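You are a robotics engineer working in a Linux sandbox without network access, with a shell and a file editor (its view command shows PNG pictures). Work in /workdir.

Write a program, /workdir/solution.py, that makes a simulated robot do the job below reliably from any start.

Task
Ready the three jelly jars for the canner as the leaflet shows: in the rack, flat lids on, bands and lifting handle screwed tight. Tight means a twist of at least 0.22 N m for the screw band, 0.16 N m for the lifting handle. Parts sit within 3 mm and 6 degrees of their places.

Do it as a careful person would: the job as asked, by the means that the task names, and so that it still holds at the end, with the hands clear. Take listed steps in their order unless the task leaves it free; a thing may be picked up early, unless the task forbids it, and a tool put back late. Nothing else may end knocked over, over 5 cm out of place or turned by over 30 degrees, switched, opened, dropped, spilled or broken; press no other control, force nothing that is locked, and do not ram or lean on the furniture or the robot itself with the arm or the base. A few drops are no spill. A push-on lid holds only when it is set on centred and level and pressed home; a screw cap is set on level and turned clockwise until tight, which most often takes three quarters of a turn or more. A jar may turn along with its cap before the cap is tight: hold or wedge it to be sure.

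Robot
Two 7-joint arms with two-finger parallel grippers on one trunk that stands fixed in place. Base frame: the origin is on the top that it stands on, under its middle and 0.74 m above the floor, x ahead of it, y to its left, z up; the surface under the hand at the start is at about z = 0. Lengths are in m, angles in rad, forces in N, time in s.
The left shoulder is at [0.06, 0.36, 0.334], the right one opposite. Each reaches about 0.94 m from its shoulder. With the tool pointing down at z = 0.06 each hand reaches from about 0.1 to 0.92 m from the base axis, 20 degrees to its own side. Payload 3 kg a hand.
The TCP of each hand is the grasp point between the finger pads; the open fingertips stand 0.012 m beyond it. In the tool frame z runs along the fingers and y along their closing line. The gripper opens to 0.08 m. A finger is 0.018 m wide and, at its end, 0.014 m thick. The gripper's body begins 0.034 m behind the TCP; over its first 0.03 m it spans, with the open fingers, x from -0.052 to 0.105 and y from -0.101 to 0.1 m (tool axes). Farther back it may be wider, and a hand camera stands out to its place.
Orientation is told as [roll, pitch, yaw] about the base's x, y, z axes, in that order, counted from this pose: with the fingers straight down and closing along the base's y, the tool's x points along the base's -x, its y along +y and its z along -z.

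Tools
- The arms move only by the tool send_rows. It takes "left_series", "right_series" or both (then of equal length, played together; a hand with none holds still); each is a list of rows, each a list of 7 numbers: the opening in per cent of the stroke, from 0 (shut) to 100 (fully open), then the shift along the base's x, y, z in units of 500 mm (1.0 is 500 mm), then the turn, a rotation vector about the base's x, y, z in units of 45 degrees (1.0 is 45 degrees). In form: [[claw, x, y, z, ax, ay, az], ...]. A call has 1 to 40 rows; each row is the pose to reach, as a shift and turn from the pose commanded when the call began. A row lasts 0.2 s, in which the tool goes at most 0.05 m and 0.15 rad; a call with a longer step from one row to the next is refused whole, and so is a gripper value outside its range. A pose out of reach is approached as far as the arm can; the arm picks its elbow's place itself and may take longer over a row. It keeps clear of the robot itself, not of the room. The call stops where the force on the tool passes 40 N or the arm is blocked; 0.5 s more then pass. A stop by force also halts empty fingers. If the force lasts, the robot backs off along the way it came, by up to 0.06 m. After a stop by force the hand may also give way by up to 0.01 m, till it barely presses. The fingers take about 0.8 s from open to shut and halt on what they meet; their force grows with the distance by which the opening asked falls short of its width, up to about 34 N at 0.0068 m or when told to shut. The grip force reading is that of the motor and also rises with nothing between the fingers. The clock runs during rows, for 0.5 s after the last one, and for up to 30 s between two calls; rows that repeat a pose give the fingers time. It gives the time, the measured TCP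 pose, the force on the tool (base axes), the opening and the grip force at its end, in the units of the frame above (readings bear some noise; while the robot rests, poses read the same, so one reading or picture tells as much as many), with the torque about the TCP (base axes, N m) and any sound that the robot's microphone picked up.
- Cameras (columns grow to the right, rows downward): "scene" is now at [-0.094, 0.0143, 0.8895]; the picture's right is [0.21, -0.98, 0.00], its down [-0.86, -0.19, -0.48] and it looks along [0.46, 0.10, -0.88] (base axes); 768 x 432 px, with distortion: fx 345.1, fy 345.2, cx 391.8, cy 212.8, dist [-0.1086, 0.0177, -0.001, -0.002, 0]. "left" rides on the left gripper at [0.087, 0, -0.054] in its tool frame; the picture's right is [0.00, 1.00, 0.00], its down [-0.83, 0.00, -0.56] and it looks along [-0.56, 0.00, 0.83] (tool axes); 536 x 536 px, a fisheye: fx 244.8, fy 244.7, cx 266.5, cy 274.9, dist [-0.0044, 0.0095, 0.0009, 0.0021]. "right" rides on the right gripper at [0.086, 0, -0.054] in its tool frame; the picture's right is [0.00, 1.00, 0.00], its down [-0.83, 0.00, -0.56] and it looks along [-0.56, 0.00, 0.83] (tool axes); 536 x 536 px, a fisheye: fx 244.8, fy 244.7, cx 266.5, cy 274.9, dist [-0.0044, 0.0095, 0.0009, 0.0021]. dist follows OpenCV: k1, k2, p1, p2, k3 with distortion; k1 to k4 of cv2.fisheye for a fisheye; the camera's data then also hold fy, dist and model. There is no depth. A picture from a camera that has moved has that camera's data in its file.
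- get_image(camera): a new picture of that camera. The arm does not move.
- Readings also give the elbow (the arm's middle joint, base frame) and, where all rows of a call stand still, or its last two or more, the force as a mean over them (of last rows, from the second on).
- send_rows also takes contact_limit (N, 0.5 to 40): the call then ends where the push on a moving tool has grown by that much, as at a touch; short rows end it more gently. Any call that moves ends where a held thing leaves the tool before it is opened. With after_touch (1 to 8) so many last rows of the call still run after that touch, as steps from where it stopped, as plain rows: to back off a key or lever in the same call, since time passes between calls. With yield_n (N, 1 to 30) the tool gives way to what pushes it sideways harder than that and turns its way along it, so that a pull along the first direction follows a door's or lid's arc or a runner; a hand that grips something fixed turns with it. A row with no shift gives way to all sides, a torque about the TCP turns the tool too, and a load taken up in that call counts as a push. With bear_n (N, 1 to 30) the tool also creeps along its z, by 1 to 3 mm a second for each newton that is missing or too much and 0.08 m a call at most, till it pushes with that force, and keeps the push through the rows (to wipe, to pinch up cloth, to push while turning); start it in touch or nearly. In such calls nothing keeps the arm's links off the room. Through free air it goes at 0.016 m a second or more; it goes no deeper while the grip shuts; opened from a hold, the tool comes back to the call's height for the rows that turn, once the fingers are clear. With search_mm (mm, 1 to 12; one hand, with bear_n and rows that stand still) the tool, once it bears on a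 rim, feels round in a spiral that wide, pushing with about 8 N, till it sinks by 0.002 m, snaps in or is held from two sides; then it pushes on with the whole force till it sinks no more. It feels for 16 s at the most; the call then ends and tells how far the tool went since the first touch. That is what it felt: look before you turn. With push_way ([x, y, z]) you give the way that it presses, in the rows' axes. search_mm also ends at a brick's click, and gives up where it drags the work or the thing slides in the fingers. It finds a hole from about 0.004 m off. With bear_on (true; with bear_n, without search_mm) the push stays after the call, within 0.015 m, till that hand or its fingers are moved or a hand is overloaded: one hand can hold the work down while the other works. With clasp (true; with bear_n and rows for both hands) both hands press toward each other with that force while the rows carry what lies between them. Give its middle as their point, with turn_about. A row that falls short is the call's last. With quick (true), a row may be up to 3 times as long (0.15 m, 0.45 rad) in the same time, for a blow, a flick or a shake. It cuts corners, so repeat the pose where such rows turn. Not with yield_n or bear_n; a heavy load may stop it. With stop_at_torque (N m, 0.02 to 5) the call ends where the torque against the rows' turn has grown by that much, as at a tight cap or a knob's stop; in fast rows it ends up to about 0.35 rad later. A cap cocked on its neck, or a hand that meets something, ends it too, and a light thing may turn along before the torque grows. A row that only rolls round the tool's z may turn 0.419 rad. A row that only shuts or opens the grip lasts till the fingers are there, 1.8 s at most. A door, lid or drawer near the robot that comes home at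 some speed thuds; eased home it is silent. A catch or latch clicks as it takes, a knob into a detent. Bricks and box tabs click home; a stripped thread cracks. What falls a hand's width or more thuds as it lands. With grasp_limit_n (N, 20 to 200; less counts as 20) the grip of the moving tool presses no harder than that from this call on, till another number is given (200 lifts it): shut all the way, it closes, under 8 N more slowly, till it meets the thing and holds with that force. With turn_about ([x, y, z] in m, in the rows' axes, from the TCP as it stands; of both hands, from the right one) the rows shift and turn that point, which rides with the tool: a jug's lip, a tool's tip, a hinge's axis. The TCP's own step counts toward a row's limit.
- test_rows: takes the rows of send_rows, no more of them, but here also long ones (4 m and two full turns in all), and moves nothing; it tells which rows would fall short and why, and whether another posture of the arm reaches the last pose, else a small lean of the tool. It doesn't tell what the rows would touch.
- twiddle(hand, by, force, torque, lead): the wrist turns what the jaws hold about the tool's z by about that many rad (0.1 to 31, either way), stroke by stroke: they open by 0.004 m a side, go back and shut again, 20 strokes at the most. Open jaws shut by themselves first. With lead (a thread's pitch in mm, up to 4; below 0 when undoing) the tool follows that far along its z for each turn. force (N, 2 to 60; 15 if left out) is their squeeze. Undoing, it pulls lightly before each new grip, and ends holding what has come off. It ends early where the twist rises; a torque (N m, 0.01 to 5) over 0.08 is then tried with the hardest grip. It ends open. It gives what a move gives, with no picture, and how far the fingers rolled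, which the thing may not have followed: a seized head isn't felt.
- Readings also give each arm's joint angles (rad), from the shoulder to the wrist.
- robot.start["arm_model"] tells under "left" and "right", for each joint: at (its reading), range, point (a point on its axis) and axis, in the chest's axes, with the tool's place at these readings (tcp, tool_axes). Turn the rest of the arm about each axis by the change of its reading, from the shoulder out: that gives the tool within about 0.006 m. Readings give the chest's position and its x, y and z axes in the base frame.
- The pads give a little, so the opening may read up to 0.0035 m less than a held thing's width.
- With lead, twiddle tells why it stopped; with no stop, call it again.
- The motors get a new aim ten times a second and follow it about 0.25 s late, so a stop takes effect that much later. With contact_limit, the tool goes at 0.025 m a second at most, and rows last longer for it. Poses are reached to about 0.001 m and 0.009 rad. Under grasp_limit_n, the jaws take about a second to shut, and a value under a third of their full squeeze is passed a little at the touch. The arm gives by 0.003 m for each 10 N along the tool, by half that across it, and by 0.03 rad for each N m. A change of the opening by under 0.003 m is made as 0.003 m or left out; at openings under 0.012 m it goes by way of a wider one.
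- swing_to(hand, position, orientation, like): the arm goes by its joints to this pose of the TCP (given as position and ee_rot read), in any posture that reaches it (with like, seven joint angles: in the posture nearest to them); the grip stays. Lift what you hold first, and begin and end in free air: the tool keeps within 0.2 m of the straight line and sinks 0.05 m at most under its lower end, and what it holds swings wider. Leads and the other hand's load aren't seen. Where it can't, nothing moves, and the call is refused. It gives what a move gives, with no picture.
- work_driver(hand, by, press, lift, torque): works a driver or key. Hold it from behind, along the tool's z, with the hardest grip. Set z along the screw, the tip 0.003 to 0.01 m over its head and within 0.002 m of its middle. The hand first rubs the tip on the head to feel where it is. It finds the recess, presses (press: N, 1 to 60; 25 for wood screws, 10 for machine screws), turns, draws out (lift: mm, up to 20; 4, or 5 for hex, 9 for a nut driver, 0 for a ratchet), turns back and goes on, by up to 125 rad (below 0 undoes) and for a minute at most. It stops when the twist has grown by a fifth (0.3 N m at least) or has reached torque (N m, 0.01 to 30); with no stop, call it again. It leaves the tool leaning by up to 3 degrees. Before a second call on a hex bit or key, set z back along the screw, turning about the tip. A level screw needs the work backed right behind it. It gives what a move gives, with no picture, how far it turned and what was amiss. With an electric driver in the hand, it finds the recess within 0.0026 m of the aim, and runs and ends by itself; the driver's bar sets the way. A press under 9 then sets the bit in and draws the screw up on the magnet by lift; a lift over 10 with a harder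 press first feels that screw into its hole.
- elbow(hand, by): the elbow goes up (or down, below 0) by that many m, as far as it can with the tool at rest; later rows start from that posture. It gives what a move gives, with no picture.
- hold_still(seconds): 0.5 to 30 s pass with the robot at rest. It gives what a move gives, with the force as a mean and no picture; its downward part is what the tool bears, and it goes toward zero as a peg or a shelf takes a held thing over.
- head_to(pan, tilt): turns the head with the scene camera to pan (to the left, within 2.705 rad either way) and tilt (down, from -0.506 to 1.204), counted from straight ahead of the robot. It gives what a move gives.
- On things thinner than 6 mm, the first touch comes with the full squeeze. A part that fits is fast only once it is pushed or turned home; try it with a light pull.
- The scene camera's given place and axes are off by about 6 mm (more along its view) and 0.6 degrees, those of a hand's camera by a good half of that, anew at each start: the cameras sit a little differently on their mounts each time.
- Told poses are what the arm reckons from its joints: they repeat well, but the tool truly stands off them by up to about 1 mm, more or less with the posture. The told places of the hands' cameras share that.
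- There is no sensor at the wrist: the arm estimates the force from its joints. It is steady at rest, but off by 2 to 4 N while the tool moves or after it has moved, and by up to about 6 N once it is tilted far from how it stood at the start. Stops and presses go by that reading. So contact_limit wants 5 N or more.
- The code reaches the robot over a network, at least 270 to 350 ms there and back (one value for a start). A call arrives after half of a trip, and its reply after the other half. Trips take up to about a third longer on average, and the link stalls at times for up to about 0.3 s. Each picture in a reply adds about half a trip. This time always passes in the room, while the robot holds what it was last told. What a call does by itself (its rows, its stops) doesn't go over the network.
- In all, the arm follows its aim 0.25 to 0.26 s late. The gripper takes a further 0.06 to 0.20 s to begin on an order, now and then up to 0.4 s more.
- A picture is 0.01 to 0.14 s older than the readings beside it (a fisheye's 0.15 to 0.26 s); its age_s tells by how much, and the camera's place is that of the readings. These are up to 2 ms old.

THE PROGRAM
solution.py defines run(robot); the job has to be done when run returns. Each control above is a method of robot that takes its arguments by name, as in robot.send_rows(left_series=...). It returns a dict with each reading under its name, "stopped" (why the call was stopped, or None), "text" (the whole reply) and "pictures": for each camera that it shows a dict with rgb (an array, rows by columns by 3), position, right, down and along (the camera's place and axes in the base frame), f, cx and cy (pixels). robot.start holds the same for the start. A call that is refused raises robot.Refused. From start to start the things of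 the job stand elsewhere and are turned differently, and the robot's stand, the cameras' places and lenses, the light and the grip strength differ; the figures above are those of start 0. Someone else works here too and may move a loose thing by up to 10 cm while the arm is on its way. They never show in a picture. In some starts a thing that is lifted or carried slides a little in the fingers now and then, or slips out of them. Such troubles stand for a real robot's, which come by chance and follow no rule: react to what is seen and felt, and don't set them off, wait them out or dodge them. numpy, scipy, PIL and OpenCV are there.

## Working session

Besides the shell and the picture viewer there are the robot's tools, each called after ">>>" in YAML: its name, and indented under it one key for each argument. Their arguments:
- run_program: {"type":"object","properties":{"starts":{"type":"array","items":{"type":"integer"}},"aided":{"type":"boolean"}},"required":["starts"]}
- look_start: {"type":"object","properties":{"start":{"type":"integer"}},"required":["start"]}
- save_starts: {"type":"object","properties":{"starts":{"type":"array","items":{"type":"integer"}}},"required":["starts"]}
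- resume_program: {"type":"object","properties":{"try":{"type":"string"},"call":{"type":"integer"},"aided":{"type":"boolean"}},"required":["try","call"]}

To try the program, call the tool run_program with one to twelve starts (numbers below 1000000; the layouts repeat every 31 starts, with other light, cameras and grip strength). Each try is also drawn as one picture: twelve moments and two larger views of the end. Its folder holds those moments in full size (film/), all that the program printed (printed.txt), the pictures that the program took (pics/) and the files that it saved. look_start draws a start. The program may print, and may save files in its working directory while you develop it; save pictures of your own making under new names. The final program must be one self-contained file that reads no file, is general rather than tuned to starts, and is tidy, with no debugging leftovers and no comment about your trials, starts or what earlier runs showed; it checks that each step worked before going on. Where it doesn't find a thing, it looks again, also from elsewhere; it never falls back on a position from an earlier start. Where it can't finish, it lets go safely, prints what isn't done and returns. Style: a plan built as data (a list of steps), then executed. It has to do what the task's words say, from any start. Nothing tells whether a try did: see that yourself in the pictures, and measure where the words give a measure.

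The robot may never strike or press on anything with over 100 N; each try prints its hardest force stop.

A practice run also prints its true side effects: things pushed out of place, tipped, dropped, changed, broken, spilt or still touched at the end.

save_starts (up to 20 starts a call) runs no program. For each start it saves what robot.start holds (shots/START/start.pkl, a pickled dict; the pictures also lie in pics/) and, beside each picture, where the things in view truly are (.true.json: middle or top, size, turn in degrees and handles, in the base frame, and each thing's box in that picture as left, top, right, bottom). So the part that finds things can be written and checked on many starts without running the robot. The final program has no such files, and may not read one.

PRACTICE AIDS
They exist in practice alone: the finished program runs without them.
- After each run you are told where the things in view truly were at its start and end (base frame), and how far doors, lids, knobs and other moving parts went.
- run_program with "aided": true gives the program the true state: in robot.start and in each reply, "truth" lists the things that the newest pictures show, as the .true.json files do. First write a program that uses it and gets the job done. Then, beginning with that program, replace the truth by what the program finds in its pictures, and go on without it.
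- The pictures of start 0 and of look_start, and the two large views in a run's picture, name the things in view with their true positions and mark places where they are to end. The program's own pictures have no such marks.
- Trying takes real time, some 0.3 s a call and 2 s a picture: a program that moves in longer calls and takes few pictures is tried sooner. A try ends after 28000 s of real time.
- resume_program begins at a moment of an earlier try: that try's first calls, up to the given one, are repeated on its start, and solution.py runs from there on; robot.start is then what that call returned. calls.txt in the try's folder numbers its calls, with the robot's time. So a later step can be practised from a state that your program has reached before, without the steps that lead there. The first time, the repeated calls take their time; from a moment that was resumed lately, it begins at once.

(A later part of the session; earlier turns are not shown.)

View /workdir/dev/sheet0.png

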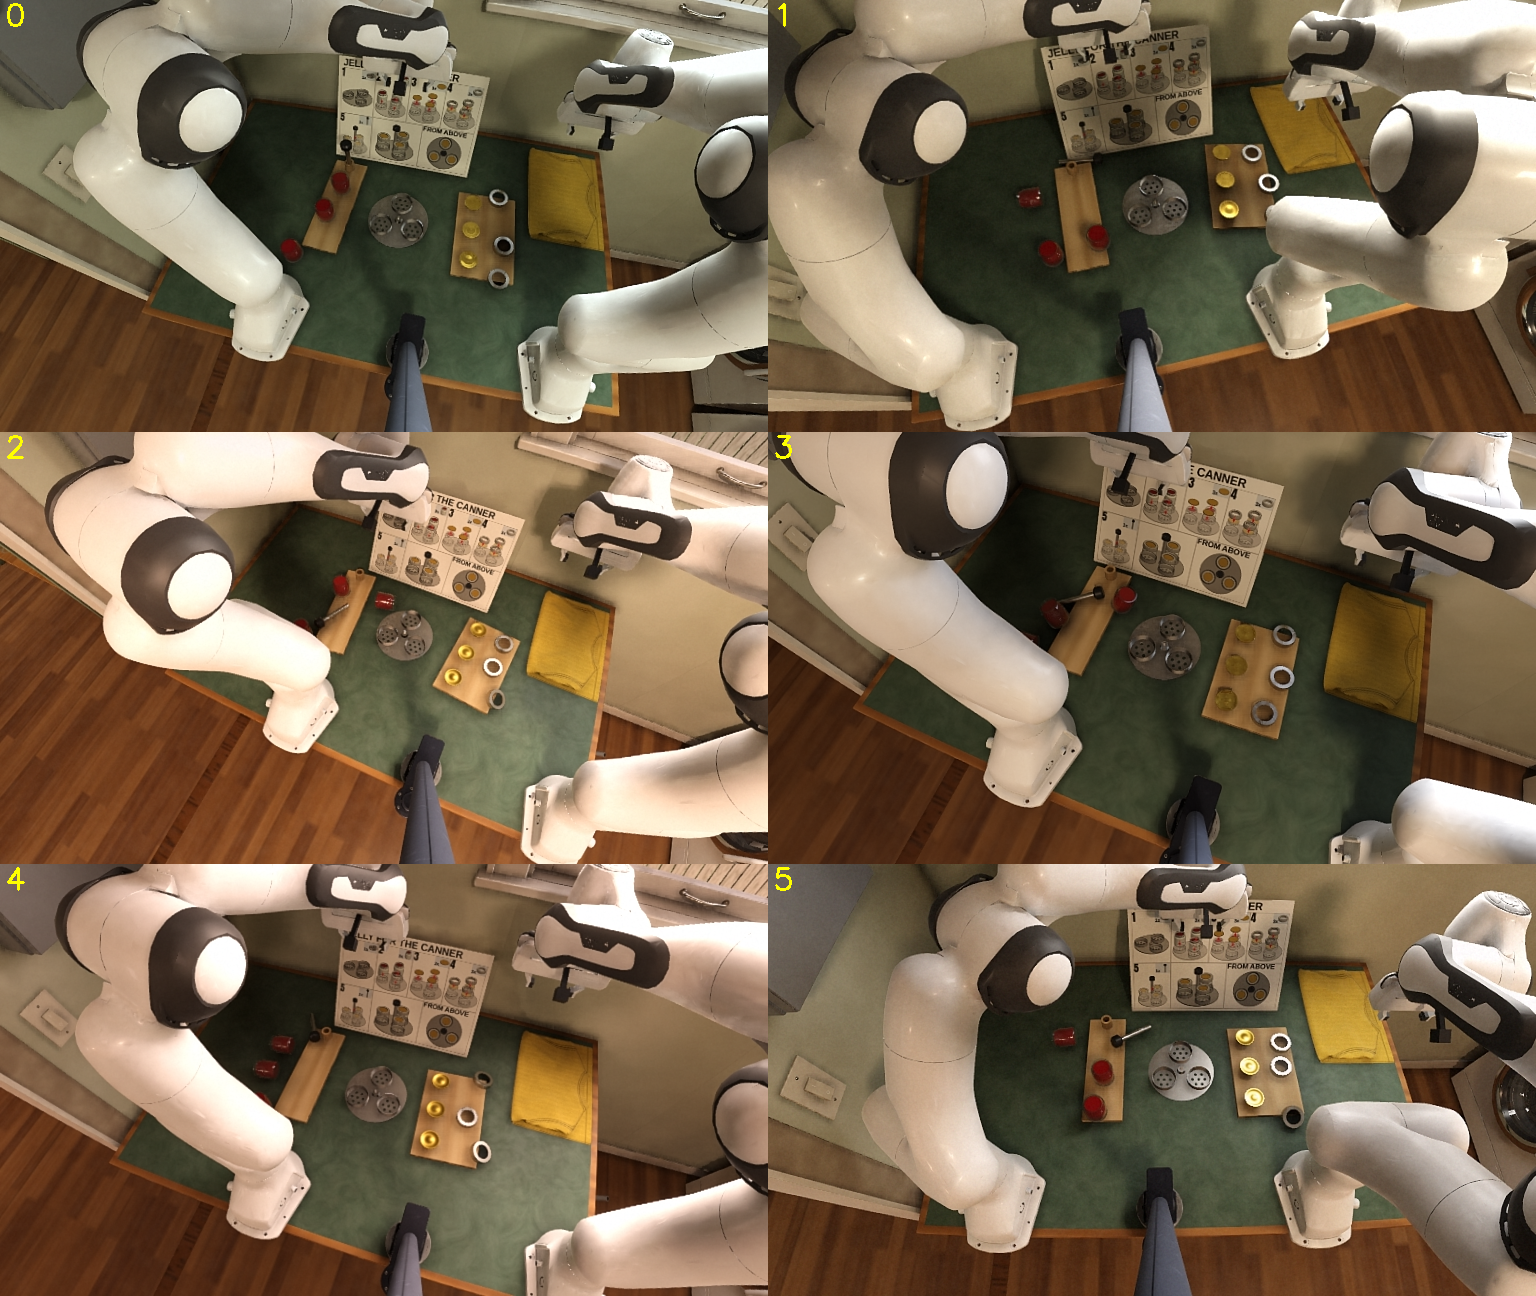

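```bash
cd /workdir; cat > dev/common.py <<'E'
import json,pickle,glob,numpy as np,cv2
def truth(s):
    th={}
    for c in ('scene','left','right'):
        for t in json.load(open(f'/workdir/shots/{s}/pics/000_{c}.true.json'))['things']:
            if 'centre' in t: th[(t['name'],tuple(t['centre']))]=t
    return [t for k,t in sorted(th.items())]
def start(s): return pickle.load(open(f'/workdir/shots/{s}/start.pkl','rb'))
E
cd dev; python3 - <<'E'
from common import *
for s in range(31):
    th=truth(s)
    rk=[t for t in th if 'rack' in t['name']][0]['centre']
    f=lambda t:'(%.2f,%.2f,%d|%d,%d)'%(t['centre'][0],t['centre'][1],t['centre'][2]*1000,t['tilt'],t['yaw'])
    print(s,'R%.2f,%.2f'%(rk[0],rk[1]),'J',' '.join(f(t) for t in th if 'jelly' in t['name']),'H',' '.join(f(t) for t in th if 'handle' in t['name']),'B',' '.join(str(t['tilt']) for t in th if 'band' in t['name']), set(t['name'] for t in th)-{'canning leaflet','canning rack','currant jelly jar','flat lid','jar board','lid board','lifting handle','screw band','yellow t-shirt'} or '')
print([t for t in truth(1) if 'handle' in t['name'] or 'jelly' in t['name']])
E
python3 - <<'E'
import cv2
im=cv2.imread('/workdir/shots/0/pics/000_left.png')
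im=cv2.rotate(im[170:410,70:460],cv2.ROTATE_180)
cv2.imwrite('/workdir/dev/a.png',cv2.resize(im,None,fx=3.5,fy=3.5,interpolation=cv2.INTER_CUBIC))
E
```

```text
0 R0.35,0.09 J (0.19,0.35,31|0,-110) (0.32,0.29,43|0,-170) (0.42,0.28,43|0,-93) H (0.50,0.27,72|0,-93) B 0 0 0 
1 R0.35,-0.11 J (0.26,0.16,31|0,-151) (0.27,0.05,43|0,49) (0.42,0.20,27|90,-1) H (0.52,0.06,13|85,170) B 0 0 0 
2 R0.35,0.19 J (0.23,0.47,31|0,44) (0.41,0.44,43|0,30) (0.43,0.29,27|90,-171) H (0.32,0.42,24|85,-115) B 26 0 0 
3 R0.35,0.19 J (0.23,0.50,27|88,6) (0.33,0.46,37|18,-110) (0.42,0.32,38|21,-40) H (0.40,0.43,21|80,32) B 0 0 0 
4 R0.35,0.19 J (0.22,0.47,31|0,-115) (0.33,0.51,27|88,14) (0.42,0.50,26|92,-170) H (0.51,0.44,19|78,-60) B 24 0 17 
5 R0.35,-0.06 J (0.23,0.15,43|0,-123) (0.33,0.14,43|0,-90) (0.45,0.25,27|90,-174) H (0.45,0.07,19|78,-146) B 21 0 0 
6 R0.35,0.19 J (0.33,0.41,43|0,38) (0.47,0.34,38|22,-151) H (0.50,0.52,12|85,93) B 19 0 15 
7 R0.35,-0.01 J (0.26,0.29,31|0,169) (0.28,0.18,43|0,47) (0.42,0.22,43|0,-11) H (0.50,0.25,13|84,65) B 20 0 18 
8 R0.35,0.19 J (0.22,0.47,31|0,111) (0.33,0.39,43|0,-90) (0.41,0.39,43|0,-90) H (0.45,0.45,19|92,-125) B 18 0 21 
9 R0.30,-0.06 J (0.14,0.14,38|22,127) (0.25,0.15,43|0,-165) (0.36,0.12,43|0,-91) H (0.45,0.08,20|93,136) B 19 0 20 
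10 R0.35,0.19 J (0.22,0.49,31|0,-165) (0.33,0.38,43|0,-90) (0.41,0.38,43|0,-90) H (0.41,0.44,19|92,-137) B 0 0 0 
11 R0.35,-0.06 J (0.19,0.17,31|0,-100) (0.34,0.14,43|0,-93) (0.42,0.14,43|0,-93) H (0.50,0.18,19|93,-147) B 0 0 0 
12 R0.35,-0.11 J (0.17,0.11,31|0,-75) (0.41,0.09,43|0,-90) (0.50,0.16,37|19,21) H (0.22,0.03,19|78,164) B 0 0 0 
13 R0.35,-0.11 J (0.21,0.13,43|0,126) (0.31,0.04,43|0,-89) (0.47,0.02,38|21,-46) H (0.49,0.13,20|94,-128) B 0 0 14 
14 R0.35,0.19 J (0.23,0.49,27|90,-173) (0.33,0.34,43|0,110) (0.42,0.36,43|0,-66) H (0.35,0.44,19|93,156) B 0 0 18 
15 R0.35,-0.11 J (0.18,0.11,36|15,-143) (0.33,0.09,43|0,-90) (0.42,0.02,37|19,124) H (0.39,0.20,12|85,84) B 0 0 0 
16 R0.35,-0.11 J (0.20,0.10,38|21,165) (0.30,0.06,43|0,147) (0.42,0.09,43|0,-87) H (0.50,0.14,20|94,92) B 0 20 19 
17 R0.35,0.19 J (0.27,0.48,31|0,-1) (0.33,0.36,43|0,-65) (0.41,0.39,43|0,-90) H (0.50,0.43,20|94,-137) B 13 0 0 
18 R0.35,-0.01 J (0.15,0.15,27|90,-85) (0.32,0.26,38|21,101) (0.41,0.19,43|0,-90) H (0.49,0.13,19|78,-143) B 0 0 0 
19 R0.35,0.19 J (0.23,0.47,37|16,-25) (0.33,0.39,43|0,-90) (0.42,0.32,37|18,-167) H (0.43,0.41,23|83,31) B 21 0 0 
20 R0.35,0.19 J (0.22,0.48,31|0,-115) (0.33,0.39,43|0,-90) (0.41,0.39,43|0,-90) H (0.46,0.42,19|90,-23) B 16 21 0 
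21 R0.35,-0.06 J (0.25,0.17,43|0,171) (0.34,0.16,43|0,-145) (0.51,0.21,37|19,-83) H (0.41,0.09,18|92,-74) B 0 22 25 
22 R0.35,-0.11 J (0.24,0.12,43|0,169) (0.34,0.11,43|0,-84) (0.43,0.10,43|0,-2) H (0.58,0.16,12|85,-178) B 19 0 0 
23 R0.35,-0.01 J (0.24,0.18,43|0,-89) (0.33,0.18,43|0,-89) (0.41,0.18,43|0,-89) H (0.50,0.24,19|92,54) B 0 0 18 
24 R0.35,-0.11 J (0.19,0.10,37|19,-8) (0.28,0.10,43|0,-60) (0.41,0.05,43|0,-81) H (0.36,0.15,19|78,-1) B 15 0 0 
25 R0.35,0.19 J (0.34,0.41,43|0,-91) (0.43,0.44,43|0,-5) H (0.51,0.46,19|84,30) B 0 0 14 
26 R0.35,-0.11 J (0.19,0.12,31|0,141) (0.28,0.06,43|0,122) (0.42,0.06,43|0,90) H (0.38,0.13,19|93,135) B 0 0 0 
27 R0.35,0.19 J (0.31,0.50,26|92,8) (0.41,0.39,43|0,-90) H (0.32,0.35,21|81,-155) B 14 19 17 
28 R0.35,-0.01 J (0.23,0.18,43|0,142) (0.33,0.21,43|0,-88) (0.41,0.21,43|0,-88) H (0.42,0.29,12|85,83) B 0 0 18 
29 R0.35,-0.11 J (0.21,0.16,31|0,58) (0.30,0.08,43|0,70) (0.41,0.08,43|0,-90) H (0.49,0.08,72|0,-90) B 2 0 0 
30 R0.35,-0.11 J (0.22,0.11,43|0,-33) (0.33,0.09,43|0,-90) (0.41,0.09,43|0,-90) H (0.49,0.04,20|78,-136) B 19 0 19 
[{'name': 'currant jelly jar', 'centre': [0.261, 0.164, 0.031], 'size': [0.054, 0.054, 0.062], 'yaw': -151.0, 'tilt': 0, 'foot_top_z': [0.0, 0.062]}, {'name': 'currant jelly jar', 'centre': [0.273, 0.046, 0.043], 'size': [0.054, 0.054, 0.062], 'yaw': 49.0, 'tilt': 0, 'foot_top_z': [0.012, 0.074]}, {'name': 'currant jelly jar', 'centre': [0.424, 0.204, 0.027], 'size': [0.054, 0.054, 0.062], 'yaw': -1.0, 'tilt': 90, 'foot_top_z': [-0.004, 0.058], 'box': [544, 237, 549, 256]}, {'name': 'lifting handle', 'centre': [0.524, 0.063, 0.013], 'size': [0.034, 0.032, 0.12], 'yaw': 170.0, 'tilt': 85, 'foot_top_z': [-0.011, 0.036], 'box': [495, 269, 522, 285]}]
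```

View /workdir/dev/a.png

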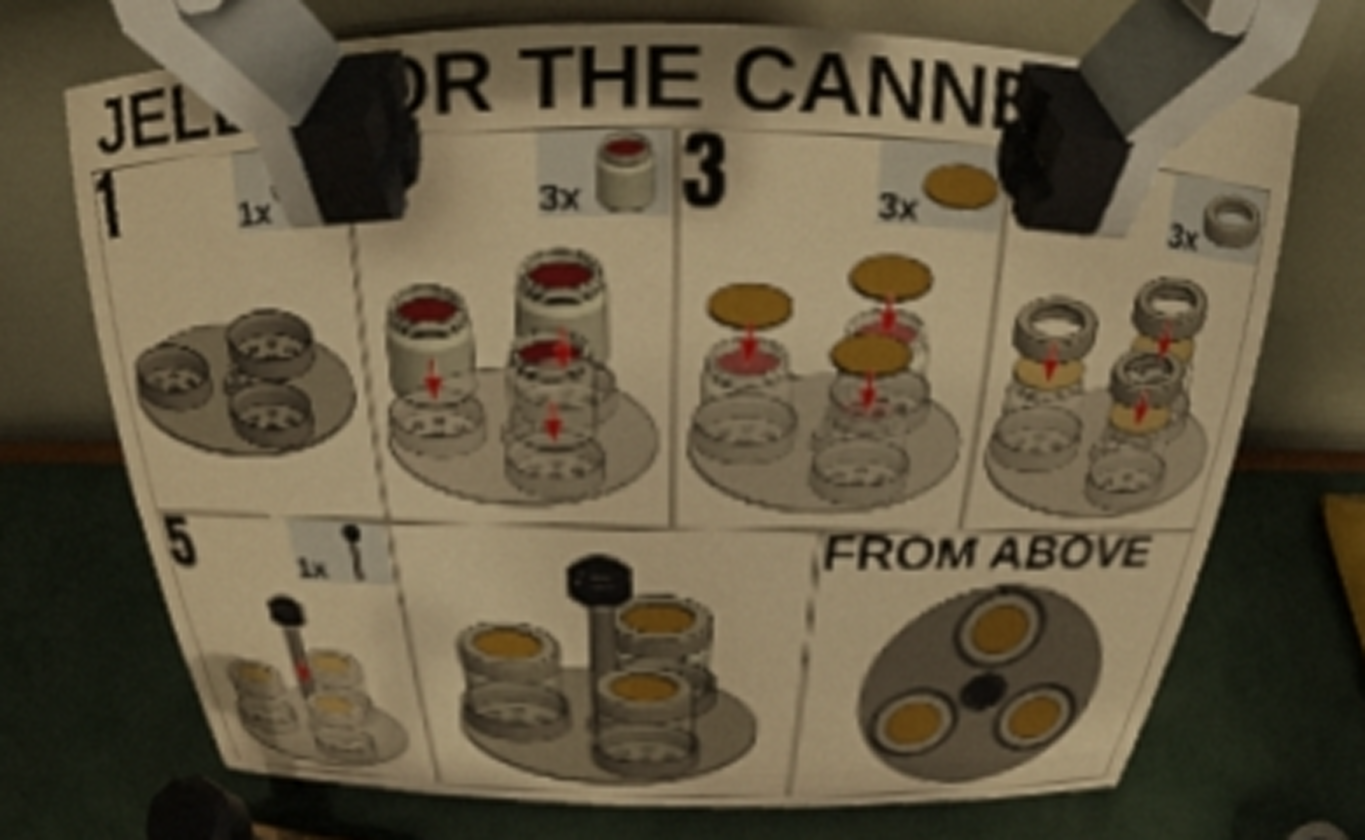

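```bash
cd /workdir; cat > solution.py <<'E'
import numpy as np, os, sys, time, pickle
from scipy.spatial.transform import Rotation as Rot
R0=np.diag([-1.,1,-1])
def pose(r,h):
    return np.array(r[h+'_position']), Rot.from_euler('xyz',r[h+'_ee_rot']).as_matrix()@R0
def ori(yaw=0,pitch=0):
    return Rot.from_euler('z',yaw,degrees=True).as_matrix()@Rot.from_euler('y',pitch,degrees=True).as_matrix()@R0
def run(robot):
    print(os.getcwd(), os.listdir('.'), os.path.exists('/workdir/dev/common.py'), sys.version)
    print([m for m in dir(robot) if not m.startswith('_')])
    st={'r':robot.start}
    def move(h,p,R,g=100):
        p0,Rc=pose(st['r'],h)
        d=np.array(p)-p0; w=Rot.from_matrix(R@Rc.T).as_rotvec()
        n=max(1,int(np.ceil(max(np.linalg.norm(d)/0.045,np.linalg.norm(w)/0.14))))
        rows=[[g,*(d*k/n/0.5),*(w*k/n/(np.pi/4))] for k in range(1,n+1)]
        rows.append(rows[-1])
        t=time.time()
        st['r']=robot.send_rows(**{h+'_series':[[float(x) for x in r] for r in rows]})
        print('move',h,p,n,time.time()-t,st['r']['clock'],st['r'][h+'_position'],st['r'][h+'_ee_rot'],st['r']['stopped'],list(st['r'].get('pictures',{})))
    def pic(c):
        t=time.time()
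        r=robot.get_image(camera=c); print('pic',time.time()-t,list(r.keys()),r.get('clock')); return r
    move('left',[0.42,0.11,0.32],ori())
    print(st['r']['text'])
    move('left',[0.36,0.09,0.12],ori()); r=pic('left'); print(r['text']); print(r.get('truth'))
    pic('scene')
    move('left',[0.38,0.09,0.06],ori()); pic('left')
    move('left',[0.34,0.09,0.06],ori(0,34)); pic('left')
    move('left',[0.36,0.09,0.2],ori());
    move('left',[0.32,0.295,0.2],ori());
    move('left',[0.32,0.295,0.11],ori()); pic('left')
    move('left',[0.40,0.275,0.18],ori());
    move('left',[0.497,0.271,0.16],ori()); pic('left')
    move('right',[0.348,-0.16,0.2],ori());
    move('right',[0.36,-0.116,0.06],ori()); pic('right')
    move('right',[0.33,-0.21,0.05],ori()); pic('right')
    move('right',[0.33,-0.21,0.15],ori(0,-45)); pic('right'); pic('scene')
E
```

```text
(no output)
```

>>> run_program:
  starts: [0]
  aided: true

```text
start 0: the program ran to its end; ended at 32 s after 23 calls; force stops 0; side effects: none; picture: runs/003_start0/film.png
truly, at the start (base frame, m): canning rack middle [0.352, 0.09, 0.013], turned -90.0 degrees; currant jelly jar middle [0.192, 0.352, 0.031], turned -110.0 degrees; flat lid middle [0.26, -0.117, 0.029], turned -89.0 degrees; currant jelly jar middle [0.323, 0.295, 0.043], turned -170.0 degrees; flat lid middle [0.348, -0.116, 0.029], turned -89.0 degrees; currant jelly jar middle [0.419, 0.275, 0.043], turned -93.0 degrees; flat lid middle [0.436, -0.114, 0.029], turned -89.0 degrees; lifting handle middle [0.497, 0.271, 0.072], turned -93.0 degrees; screw band middle [0.224, -0.202, 0.02], turned -104.0 degrees; screw band middle [0.321, -0.21, 0.02], turned 9.0 degrees; screw band middle [0.473, -0.187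, 0.02], turned 169.0 degrees; yellow t-shirt middle [0.537, -0.385, 0.006], its own corners (two of the hem, then the upper outer ends) [[0.371, -0.509, 0.002], [0.703, -0.509, 0.002], [0.605, -0.406, 0.005], [0.468, -0.401, 0.005]], the middle of its top edge [0.537, -0.485, 0.006], 51% lying open; canning leaflet middle [0.638, 0.119, 0.133], turned -91.0 degrees; lid board middle [0.349, -0.159, 0.014], turned -89.0 degrees; jar board middle [0.367, 0.278, 0.02], turned -93.0 degrees
truly, at the end (base frame, m): canning rack middle [0.352, 0.09, 0.013], turned -90.0 degrees; flat lid middle [0.26, -0.117, 0.029], turned -89.0 degrees; currant jelly jar middle [0.323, 0.295, 0.043], turned -170.0 degrees; flat lid middle [0.348, -0.116, 0.029], turned -89.0 degrees; currant jelly jar middle [0.419, 0.275, 0.043], turned -93.0 degrees; flat lid middle [0.436, -0.114, 0.029], turned -89.0 degrees; lifting handle middle [0.497, 0.271, 0.072], turned -93.0 degrees; screw band middle [0.224, -0.202, 0.02], turned -104.0 degrees; screw band middle [0.321, -0.21, 0.02], turned 9.0 degrees; screw band middle [0.473, -0.187, 0.02], turned 169.0 degrees; lid board middle [0.349, -0.159, 0.014], turned -89.0 degrees; jar board middle [0.367, 0.278, 0.02], turned -93.0 degrees; canning leaflet middle [0.638, 0.119, 0.133], turned -91.0 degrees; yellow t-shirt middle [0.537, -0.385, 0.006], its own corners (two of the hem, then the upper outer ends) [[0.371, -0.509, 0.002], [0.703, -0.509, 0.002], [0.605, -0.406, 0.005], [0.468, -0.401, 0.005]], the middle of its top edge [0.537, -0.485, 0.006], 51% lying open
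537, -0.385, 0.006], 'corners': [[0.7, -0.292, 0.003], [0.375, -0.289, 0.009], [0.371, -0.509, 0.002], [0.703, -0.509, 0.002]], 'top_z': 0.019, 'own_corners': [[0.371, -0.509, 0.002], [0.703, -0.509, 0.002], [0.605, -0.406, 0.005], [0.468, -0.401, 0.005]], 'lies_open': 0.51, 'neck': [0.537, -0.485, 0.006]}, {'name': 'lid board', 'centre': [0.349, -0.159, 0.014], 'size': [0.17, 0.26, 0.027], 'yaw': -89.0, 'tilt': 0, 'foot_top_z': [0.0, 0.027]}, {'name': 'canning leaflet', 'centre': [0.638, 0.119, 0.133], 'size': [0.42, 0.193, 0.265], 'yaw': -91.0, 'tilt': 0, 'foot_top_z': [0.0, 0.265]}]
pic 1.686598300933838 ['stopped', 'text', 'taken', 'truth', 'pictures'] None
move left [0.38, 0.09, 0.06] 2 1.8708856105804443 6.1 [0.3804, 0.0896, 0.0598] [0.004, 0.003, -0.002] None []
pic 1.545649766921997 ['stopped', 'text', 'taken', 'truth', 'pictures'] None
move left [0.34, 0.09, 0.06] 5 2.1368463039398193 8.7 [0.3393, 0.0902, 0.0602] [0.002, 0.597, 0.005] None []
pic 1.5388996601104736 ['stopped', 'text', 'taken', 'truth', 'pictures'] None
move left [0.36, 0.09, 0.2] 5 2.6950161457061768 11.2 [0.36, 0.0902, 0.2004] [0.0, -0.002, 0.001] None []
move left [0.32, 0.295, 0.2] 5 3.3669638633728027 13.8 [0.3208, 0.2947, 0.1996] [-0.002, 0.0, -0.001] None []
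move left [0.32, 0.295, 0.11] 2 1.4241271018981934 15.3 [0.3195, 0.2949, 0.1103] [0.0, 0.002, -0.001] None []
pic 1.7183842658996582 ['stopped', 'text', 'taken', 'truth', 'pictures'] None
move left [0.4, 0.275, 0.18] 3 2.324463367462158 17.3 [0.4002, 0.2754, 0.1793] [0.0, 0.002, -0.001] None []
move left [0.497, 0.271, 0.16] 3 2.714655637741089 19.0 [0.4971, 0.2707, 0.1601] [-0.003, -0.002, -0.001] None []
pic 1.7322511672973633 ['stopped', 'text', 'taken', 'truth', 'pictures'] None
move right [0.348, -0.16, 0.2] 7 3.384788990020752 22.1 [0.3475, -0.1599, 0.2002] [-0.002, 0.0, 0.0] None []
move right [0.36, -0.116, 0.06] 4 2.23020601272583 23.9 [0.3601, -0.1161, 0.0597] [-0.002, 0.002, 0.0] None []
pic 2.080899715423584 ['stopped', 'text', 'taken', 'truth', 'pictures'] None
move right [0.33, -0.21, 0.05] 3 2.2360451221466064 26.0 [0.3302, -0.2094, 0.0497] [0.003, 0.0, 0.002] None []
pic 1.4311153888702393 ['stopped', 'text', 'taken', 'truth', 'pictures'] None
move right [0.33, -0.21, 0.15] 6 5.195878267288208 30.9 [0.3297, -0.21, 0.1328] [0.0, -0.648, -0.002] None []
pic 2.2157063484191895 ['stopped', 'text', 'taken', 'truth', 'pictures'] None
pic 1.8784148693084717 ['stopped', 'text', 'taken', 'truth', 'pictures'] None
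```

```bash
cd /workdir; ls runs/003_start0 runs/003_start0/*/; cut -c1-600 runs/003_start0/printed.txt | head -40; cat runs/003_start0/calls.txt | cut -c1-200 | head
```

```text
runs/003_start0:
calls.txt
film
film.png
pics
printed.txt
solution.py

runs/003_start0/film/:
00_0s.png
01_4s.png
02_4s.png
03_11s.png
04_17s.png
05_17s.png
06_24s.png
07_24s.png
08_31s.png
09_32s.png
10_32s.png
11_32s.png

runs/003_start0/pics/:
000_left.json
000_left.png
000_right.json
000_right.png
000_scene.json
000_scene.png
003_left.json
003_left.png
004_scene.json
004_scene.png
006_left.json
006_left.png
008_left.json
008_left.png
013_left.json
013_left.png
017_left.json
017_left.png
021_right.json
021_right.png
023_right.json
023_right.png
026_right.json
026_right.png
027_scene.json
027_scene.png
/workdir/runs/003_start0 ['.link', 'solution.py', 'printed.txt', 'pics'] True 3.13.15 (main, Aug  5 2026, 12:25:43) [GCC 15.3.0]
['Refused', 'start']
move left [0.42, 0.11, 0.32] 3 2.199930429458618 1.6 [0.4199, 0.1102, 0.3198] [0.0, -0.002, 0.0] None []
clock: 1.6
left_position: [0.4199, 0.1102, 0.3198]
left_ee_rot: [0.0, -0.002, 0.0]
left_force: [3.0, 1.8, -0.3]
left_ft_torque: [-0.31, -0.01, -0.39]
left_grip_width: 0.0801
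left_grip_force: 0.1
left_joint angles: [0.436, -0.319, 0.164, 2.443, 0.059, 1.012, 0.56]
left_elbow: [0.034, 0.3567, 0.6599]
right_position: [0.573, -0.3599, 0.2406]
right_ee_rot: [0.0, 0.0, 0.0]
right_force: [0.5, 0.1, 0.2]
right_ft_torque: [-0.02, 0.15, -0.19]
right_grip_width: 0.0801
right_grip_force: 0.0
right_joint angles: [0.024, 0.016, -0.024, 2.304, 0.0, 0.822, 0.0]
right_elbow: [0.148, -0.3601, 0.6491]
left joints allow a turn about the tool's z of: [4.363, -1.571]
chest position: [-0.0001, 0.0001, 0.3341]
chest axes: [[1.0, 0.0001, 0.0], [-0.0001, 1.0, 0.0], [0.0, 0.0, 1.0]]
head pan, tilt: [0.213, 1.075]
move left [0.36, 0.09, 0.12] 5 2.5942976474761963 3.7 [0.36, 0.0899, 0.1203] [0.0, -0.002, -0.002] None []
pic 1.5398359298706055 ['stopped', 'text', 'taken', 'truth', 'pictures'] None
taken
[{'name': 'canning rack', 'centre': [0.352, 0.09, 0.013], 'size': [0.172, 0.172, 0.026], 'yaw': -90.0, 'tilt': 0, 'foot_top_z': [0.0, 0.026]}, {'name': 'currant jelly jar', 'centre': [0.192, 0.352, 0.031], 'size': [0.054, 0.054, 0.062], 'yaw': -110.0, 'tilt': 0, 'foot_top_z': [0.0, 0.062]}, {'name': 'flat lid', 'centre': [0.26, -0.117, 0.029], 'size': [0.049, 0.049, 0.005], 'yaw': -89.0, 'tilt': 0, 'foot_top_z': [0.027, 0.032]}, {'name': 'currant jelly jar', 'centre': [0.323, 0.295, 0.043], 'size': [0.054, 0.054, 0.062], 'yaw': -170.0, 'tilt': 0, 'foot_top_z': [0.012, 0.074]}, {'name': 'flat l
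pic 1.686598300933838 ['stopped', 'text', 'taken', 'truth', 'pictures'] None
move left [0.38, 0.09, 0.06] 2 1.8708856105804443 6.1 [0.3804, 0.0896, 0.0598] [0.004, 0.003, -0.002] None []
pic 1.545649766921997 ['stopped', 'text', 'taken', 'truth', 'pictures'] None
move left [0.34, 0.09, 0.06] 5 2.1368463039398193 8.7 [0.3393, 0.0902, 0.0602] [0.002, 0.597, 0.005] None []
pic 1.5388996601104736 ['stopped', 'text', 'taken', 'truth', 'pictures'] None
move left [0.36, 0.09, 0.2] 5 2.6950161457061768 11.2 [0.36, 0.0902, 0.2004] [0.0, -0.002, 0.001] None []
move left [0.32, 0.295, 0.2] 5 3.3669638633728027 13.8 [0.3208, 0.2947, 0.1996] [-0.002, 0.0, -0.001] None []
move left [0.32, 0.295, 0.11] 2 1.4241271018981934 15.3 [0.3195, 0.2949, 0.1103] [0.0, 0.002, -0.001] None []
pic 1.7183842658996582 ['stopped', 'text', 'taken', 'truth', 'pictures'] None
move left [0.4, 0.275, 0.18] 3 2.324463367462158 17.3 [0.4002, 0.2754, 0.1793] [0.0, 0.002, -0.001] None []
move left [0.497, 0.271, 0.16] 3 2.714655637741089 19.0 [0.4971, 0.2707, 0.1601] [-0.003, -0.002, -0.001] None []
pic 1.7322511672973633 ['stopped', 'text', 'taken', 'truth', 'pictures'] None
1 1.6 s send_rows
2 3.7 s send_rows
3 4.0 s get_image
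4 4.5 s get_image
5 6.1 s send_rows
6 6.5 s get_image
7 8.7 s send_rows
8 9.0 s get_image
9 11.2 s send_rows
10 13.8 s send_rows
```

View /workdir/runs/003_start0/film.png

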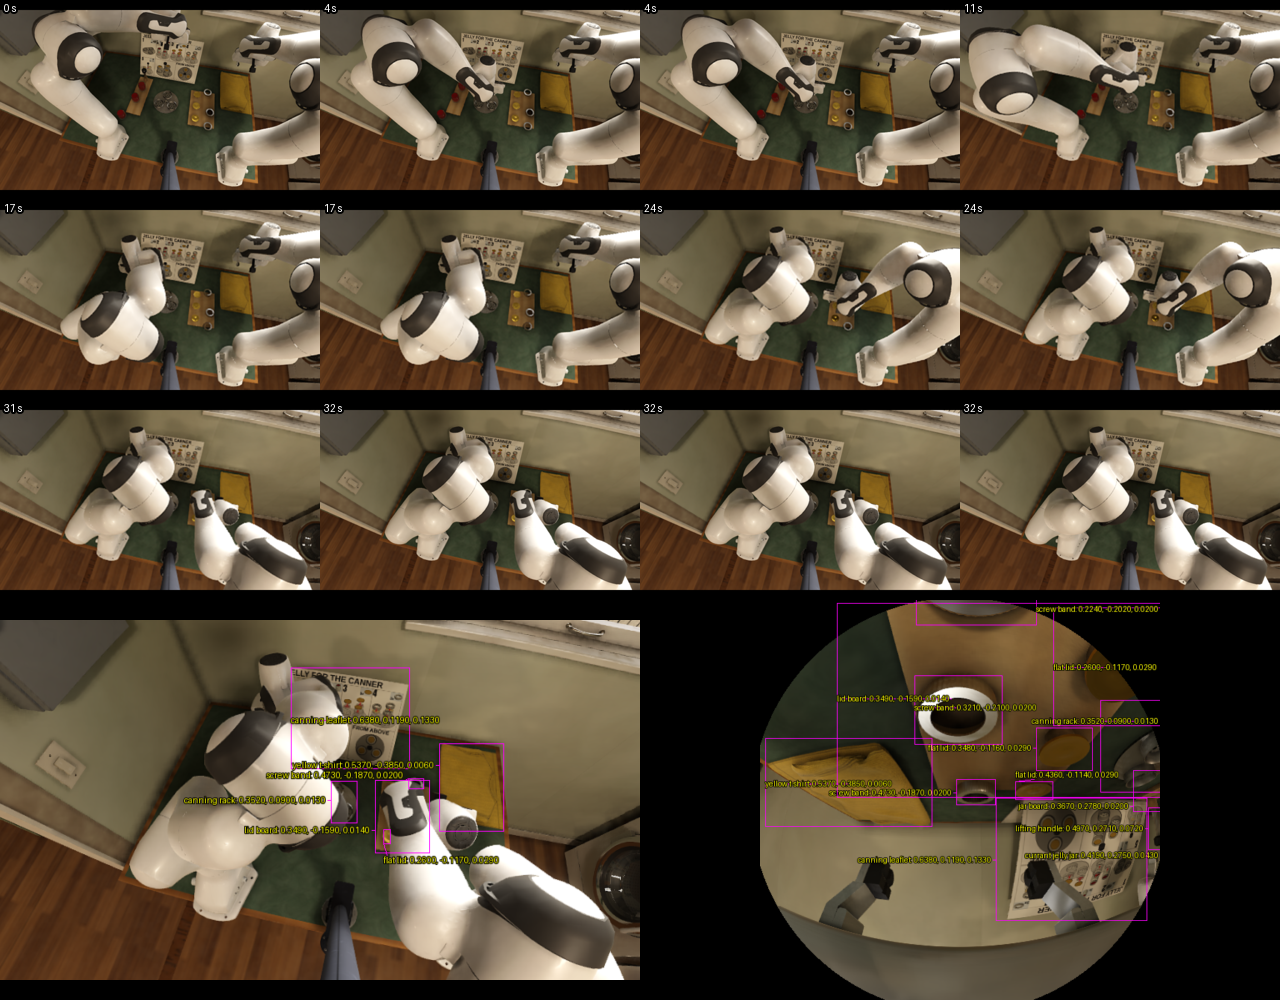

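```bash
cd /workdir; cat > dev/mont.py <<'E'
import cv2,sys,numpy as np
# usage: mont.py out cols scale gamma files...
out,cols,sc,gm=sys.argv[1],int(sys.argv[2]),float(sys.argv[3]),float(sys.argv[4])
ims=[]
for f in sys.argv[5:]:
    crop=None
    if ':' in f: f,c=f.split(':'); crop=list(map(int,c.split(',')))
    im=cv2.imread(f)
    if crop: im=im[crop[1]:crop[3],crop[0]:crop[2]]
    im=(255*(im/255.)**gm).astype(np.uint8)
    im=cv2.resize(im,None,fx=sc,fy=sc,interpolation=cv2.INTER_CUBIC if sc>1 else cv2.INTER_AREA)
    cv2.putText(im,f.split('/')[-1][:-4],(3,14),0,0.5,(0,255,255),1); ims.append(im)
H=max(i.shape[0] for i in ims);W=max(i.shape[1] for i in ims)
ims=[cv2.copyMakeBorder(i,0,H-i.shape[0],0,W-i.shape[1],0) for i in ims]
while len(ims)%cols: ims.append(np.zeros_like(ims[0]))
cv2.imwrite(out,np.vstack([np.hstack(ims[i:i+cols]) for i in range(0,len(ims),cols)]))
E
P=runs/003_start0/pics; python3 dev/mont.py dev/a.png 3 1 0.7 $P/006_left.png $P/008_left.png $P/013_left.png $P/017_left.png $P/021_right.png $P/023_right.png
```

```text
(no output)
```

View /workdir/dev/a.png

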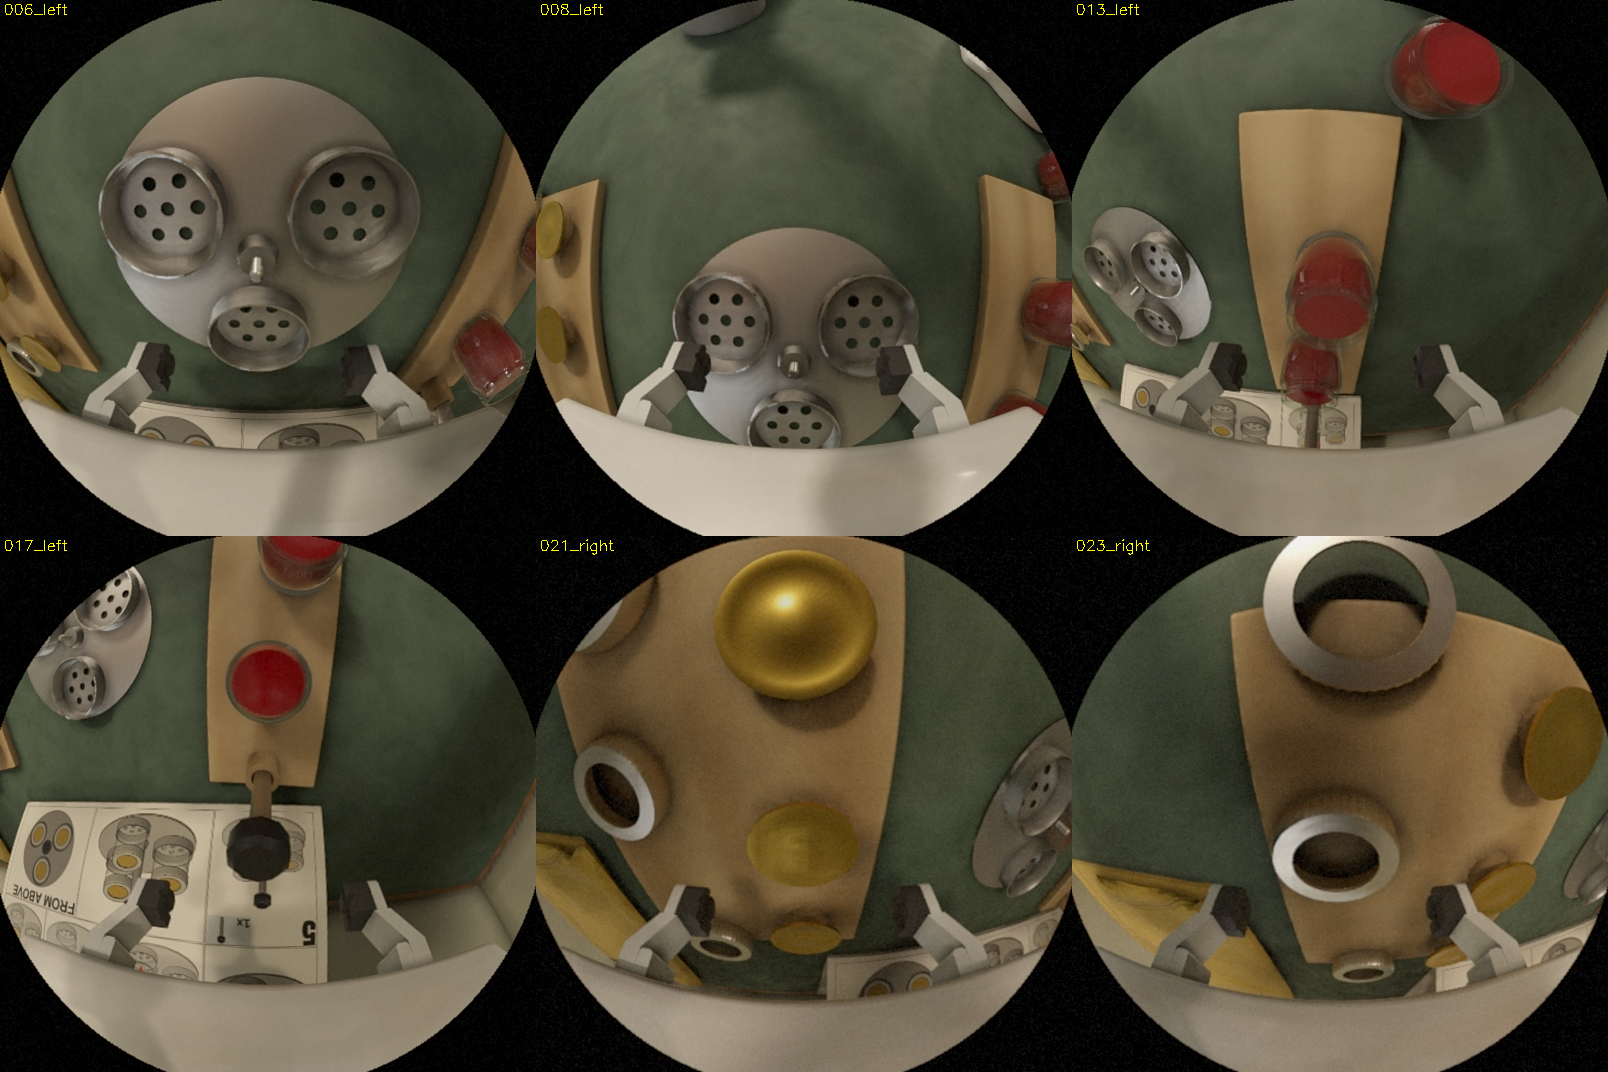

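```bash
cd /workdir; cat > dev/xlib.py <<'E'
import numpy as np, os, sys, time, pickle
from scipy.spatial.transform import Rotation as Rot
R0=np.diag([-1.,1,-1])
def pose(r,h):
    return np.array(r[h+'_position']), Rot.from_euler('xyz',r[h+'_ee_rot']).as_matrix()@R0
def ori(yaw=0,pitch=0,roll=0):
    return Rot.from_euler('ZYX',[yaw,pitch,roll],degrees=True).as_matrix()@R0
class X:
    def __init__(s,robot):
        s.robot=robot; s.r=robot.start; s.g={'left':100,'right':100}; s.n=0
        if 'left_position' not in s.r: s.r=robot.hold_still(seconds=0.5)
    def log(s,tag,h):
        r=s.r
        print(tag,h,r['clock'],r[h+'_position'],r[h+'_ee_rot'],'F',r[h+'_force'],'T',r[h+'_ft_torque'],'w',r[h+'_grip_width'],r[h+'_grip_force'],r['stopped'] or '',[l for l in r['text'].split('\n') if not l.startswith(('left','right','chest','head','clock'))] or '')
    def move(s,h,p,R=None,g=None,v=0.045,hold=1,**kw):
        p0,Rc=pose(s.r,h)
        if R is None: R=Rc
        if g is not None: s.g[h]=g
        d=np.array(p)-p0; w=Rot.from_matrix(R@Rc.T).as_rotvec()
        n=max(1,int(np.ceil(max(np.linalg.norm(d)/v,np.linalg.norm(w)/0.14))))
        n=min(n,39)
        rows=[[s.g[h],*(d*k/n/0.5),*(w*k/n/(np.pi/4))] for k in range(1,n+1)]
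        rows+=[rows[-1]]*hold
        s.r=s.robot.send_rows(**{h+'_series':[[float(x) for x in r] for r in rows]},**kw)
        s.log('move',h)
    def rows(s,h,rows,**kw):
        s.r=s.robot.send_rows(**{h+'_series':[[float(x) for x in r] for r in rows]},**kw); s.log('rows',h)
    def rel(s,h,d,**kw): s.move(h,pose(s.r,h)[0]+d,**kw)
    def grip(s,h,g,**kw):
        s.g[h]=g; s.rows(h,[[g,0,0,0,0,0,0]]*2,**kw)
    def pic(s,c):
        r=s.robot.get_image(camera=c); s.truth=r.get('truth'); return r
    def show(s,*names):
        for t in s.truth or []:
            if any(n in t['name'] for n in names): print('   T',t['name'],t['centre'],t['yaw'],t['tilt'],{k:v for k,v in t.items() if k not in('name','centre','yaw','tilt','size','foot_top_z','box')} or '')
E
cat > solution.py <<'E'
import sys; sys.path.insert(0,'/workdir/dev')
from xlib import *
def run(robot):
    x=X(robot)
    x.move('left',[0.42,0.11,0.32],ori())
    x.move('right',[0.42,-0.25,0.3],ori())
    # look at the left hand from the right camera
    x.move('right',[0.42,-0.15,0.36],ori(90,-50)); x.pic('right')
    x.move('left',[0.42,0.11,0.32],ori(-80)); x.pic('right')
    x.move('right',[0.42,-0.3,0.3],ori())
    x.move('left',[0.36,0.2,0.2],ori())
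    # side views of jar
    x.move('left',[0.32,0.295,0.13],ori(-90,-20)); x.pic('left')
    x.move('left',[0.32,0.27,0.10],ori(-90,0)); x.pic('left')
    x.move('left',[0.32,0.27,0.2],ori(-90,0));
    x.move('left',[0.323,0.295,0.2],ori(0,0));
    x.move('left',[0.323,0.295,0.055],ori(0,0)); x.pic('left')
    x.grip('left',0); x.pic('left')
    x.rel('left',[0,0,0.12]); x.pic('left'); x.show('jelly')
    x.move('left',[0.40,0.11,0.25],ori(0,0))
    x.move('right',[0.40,-0.04,0.30],ori(90,-20)); x.pic('right')
    x.move('right',[0.42,-0.3,0.3],ori())
    x.move('left',[0.323,0.295,0.2],ori(0,0));
    x.move('left',[0.323,0.295,0.055],ori(0,0)); x.grip('left',100)
    x.move('left',[0.323,0.295,0.2],ori(0,0));
    x.move('left',[0.497,0.271,0.2],ori(0,0));
    x.move('left',[0.497,0.271,0.12],ori(0,0));  x.pic('left'); x.grip('left',0);  x.pic('left')
    x.rel('left',[0,0,0.1]); x.pic('left'); x.show('handle')
    x.move('left',[0.40,0.11,0.25],ori(0,0))
    x.move('right',[0.40,-0.04,0.30],ori(90,-20)); x.pic('right')
    x.move('right',[0.40,-0.02,0.18],ori(90,-20)); x.pic('right')
E
```

```text
(no output)
```

>>> run_program:
  starts: [0]
  aided: true

```text
start 0: the program ran to its end; ended at 71 s after 40 calls; force stops 0; side effects: cj handle is still touched; picture: runs/004_start0/film.png
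truly, at the start (base frame, m): canning rack middle [0.352, 0.09, 0.013], turned -90.0 degrees; currant jelly jar middle [0.192, 0.352, 0.031], turned -110.0 degrees; flat lid middle [0.26, -0.117, 0.029], turned -89.0 degrees; currant jelly jar middle [0.323, 0.295, 0.043], turned -170.0 degrees; flat lid middle [0.348, -0.116, 0.029], turned -89.0 degrees; currant jelly jar middle [0.419, 0.275, 0.043], turned -93.0 degrees; flat lid middle [0.436, -0.114, 0.029], turned -89.0 degrees; lifting handle middle [0.497, 0.271, 0.072], turned -93.0 degrees; screw band middle [0.224, -0.202, 0.02], turned -104.0 degrees; screw band middle [0.321, -0.21, 0.02], turned 9.0 degrees; screw band middle [0.473, -0.187, 0.02], turned 169.0 degrees; yellow t-shirt middle [0.537, -0.385, 0.006], its own corners (two of the hem, then the upper outer ends) [[0.371, -0.509, 0.002], [0.703, -0.509, 0.002], [0.605, -0.406, 0.005], [0.468, -0.401, 0.005]], the middle of its top edge [0.537, -0.485, 0.006], 51% lying open; canning leaflet middle [0.638, 0.119, 0.133], turned -91.0 degrees; lid board middle [0.349, -0.159, 0.014], turned -89.0 degrees; jar board middle [0.367, 0.278, 0.02], turned -93.0 degrees
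truly, at the end (base frame, m): canning rack middle [0.352, 0.09, 0.013], turned -90.0 degrees; currant jelly jar middle [0.192, 0.352, 0.031], turned -110.0 degrees; flat lid middle [0.26, -0.117, 0.029], turned -89.0 degrees; currant jelly jar middle [0.323, 0.294, 0.043], turned -170.0 degrees; flat lid middle [0.348, -0.116, 0.029], turned -89.0 degrees; currant jelly jar middle [0.419, 0.275, 0.043], turned -93.0 degrees; flat lid middle [0.436, -0.114, 0.029], turned -89.0 degrees; lifting handle middle [0.4, 0.11, 0.203], turned -93.0 degrees; screw band middle [0.224, -0.202, 0.02], turned -104.0 degrees; screw band middle [0.321, -0.21, 0.02], turned 9.0 degrees; screw band middle [0.473, -0.187, 0.02], turned 169.0 degrees; lid board middle [0.349, -0.159, 0.014], turned -89.0 degrees; canning leaflet middle [0.638, 0.119, 0.133], turned -91.0 degrees; jar board middle [0.367, 0.278, 0.02], turned -93.0 degrees; yellow t-shirt middle [0.537, -0.385, 0.006], its own corners (two of the hem, then the upper outer ends) [[0.371, -0.509, 0.002], [0.703, -0.509, 0.002], [0.605, -0.406, 0.005], [0.468, -0.401, 0.005]], the middle of its top edge [0.537, -0.485, 0.006], 51% lying open
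w 0.0801 0.1  
move left 25.5 [0.3193, 0.2702, 0.1994] [0.003, -0.002, -1.571] F [0.9, 0.8, 0.6] T [-0.14, -0.12, -0.07] w 0.0801 0.0  
move left 29.0 [0.3233, 0.2954, 0.2] [-0.002, 0.0, -0.002] F [0.6, 0.4, 0.3] T [-0.19, -0.2, -0.19] w 0.0801 0.0  
move left 31.3 [0.3227, 0.2952, 0.0554] [-0.002, 0.0, -0.003] F [0.4, 0.5, 0.8] T [0.07, -0.08, -0.06] w 0.0801 0.0  
rows left 33.9 [0.3227, 0.2954, 0.0552] [-0.002, 0.0, -0.003] F [0.3, 0.5, 0.8] T [0.08, -0.1, -0.06] w 0.0528 33.5  
move left 36.0 [0.3224, 0.2949, 0.1749] [-0.002, 0.0, -0.003] F [0.4, 0.8, -1.7] T [-0.08, -0.14, -0.21] w 0.0528 34.2  
   T currant jelly jar [0.192, 0.352, 0.031] -110.0 0 
   T currant jelly jar [0.323, 0.294, 0.163] -170.0 0 
   T currant jelly jar [0.419, 0.275, 0.043] -93.0 0 
move left 38.5 [0.4002, 0.1099, 0.2503] [-0.002, 0.0, -0.003] F [0.7, 2.3, -1.9] T [-0.22, -0.24, -0.09] w 0.0528 34.2  
move right 41.9 [0.4002, -0.0392, 0.2998] [-0.007, -0.349, 1.571] F [0.2, -1.3, 0.8] T [0.06, -0.05, 0.02] w 0.0801 0.1  
move right 45.9 [0.4198, -0.3006, 0.2997] [0.0, 0.0, -0.004] F [-0.4, 0.1, 0.4] T [0.07, -0.08, -0.22] w 0.0801 0.1  
move left 47.9 [0.3229, 0.2955, 0.1996] [0.002, 0.001, 0.005] F [0.8, -0.6, -2.6] T [0.09, -0.27, -0.16] w 0.0528 34.4  
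move left 49.8 [0.3232, 0.2942, 0.0562] [0.0, 0.002, -0.003] F [0.3, 2.1, -1.7] T [-0.25, -0.25, -0.18] w 0.0528 34.0  
rows left 51.4 [0.3233, 0.2943, 0.0561] [0.0, 0.002, -0.003] F [0.9, 1.6, 0.4] T [-0.2, -0.2, -0.15] w 0.0801 0.0  
move left 53.4 [0.3223, 0.2948, 0.1996] [-0.002, -0.002, 0.007] F [1.2, 1.0, -1.6] T [-0.13, -0.1, -0.18] w 0.0801 0.1  
move left 55.2 [0.4978, 0.2713, 0.1999] [0.001, 0.004, -0.004] F [-0.1, 2.0, 0.1] T [-0.12, -0.16, -0.23] w 0.0801 0.1  
move left 56.7 [0.4969, 0.271, 0.12] [0.001, 0.002, -0.004] F [1.6, 1.1, 0.0] T [-0.19, -0.24, -0.1] w 0.0801 0.0  
rows left 59.0 [0.4968, 0.2709, 0.1199] [0.001, 0.002, -0.004] F [1.6, 1.2, 0.0] T [-0.21, -0.24, -0.1] w 0.0333 34.3  
move left 61.1 [0.4961, 0.2712, 0.2194] [0.0, -0.003, -0.004] F [2.0, -0.1, -1.7] T [0.03, -0.12, -0.2] w 0.0333 34.2  
   T lifting handle [0.496, 0.271, 0.172] -93.0 0 
move left 63.7 [0.4001, 0.1097, 0.2504] [-0.002, 0.0, 0.0] F [1.5, 1.5, -0.2] T [0.04, -0.06, -0.09] w 0.0333 33.9  
move right 67.1 [0.4003, -0.0392, 0.3005] [0.002, -0.349, 1.578] F [-0.7, -0.9, 1.0] T [0.02, -0.14, -0.11] w 0.0801 0.1  
move right 70.7 [0.4001, -0.0206, 0.1798] [-0.002, -0.349, 1.571] F [0.4, -0.9, 2.3] T [0.21, 0.1, -0.01] w 0.0801 0.1
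```

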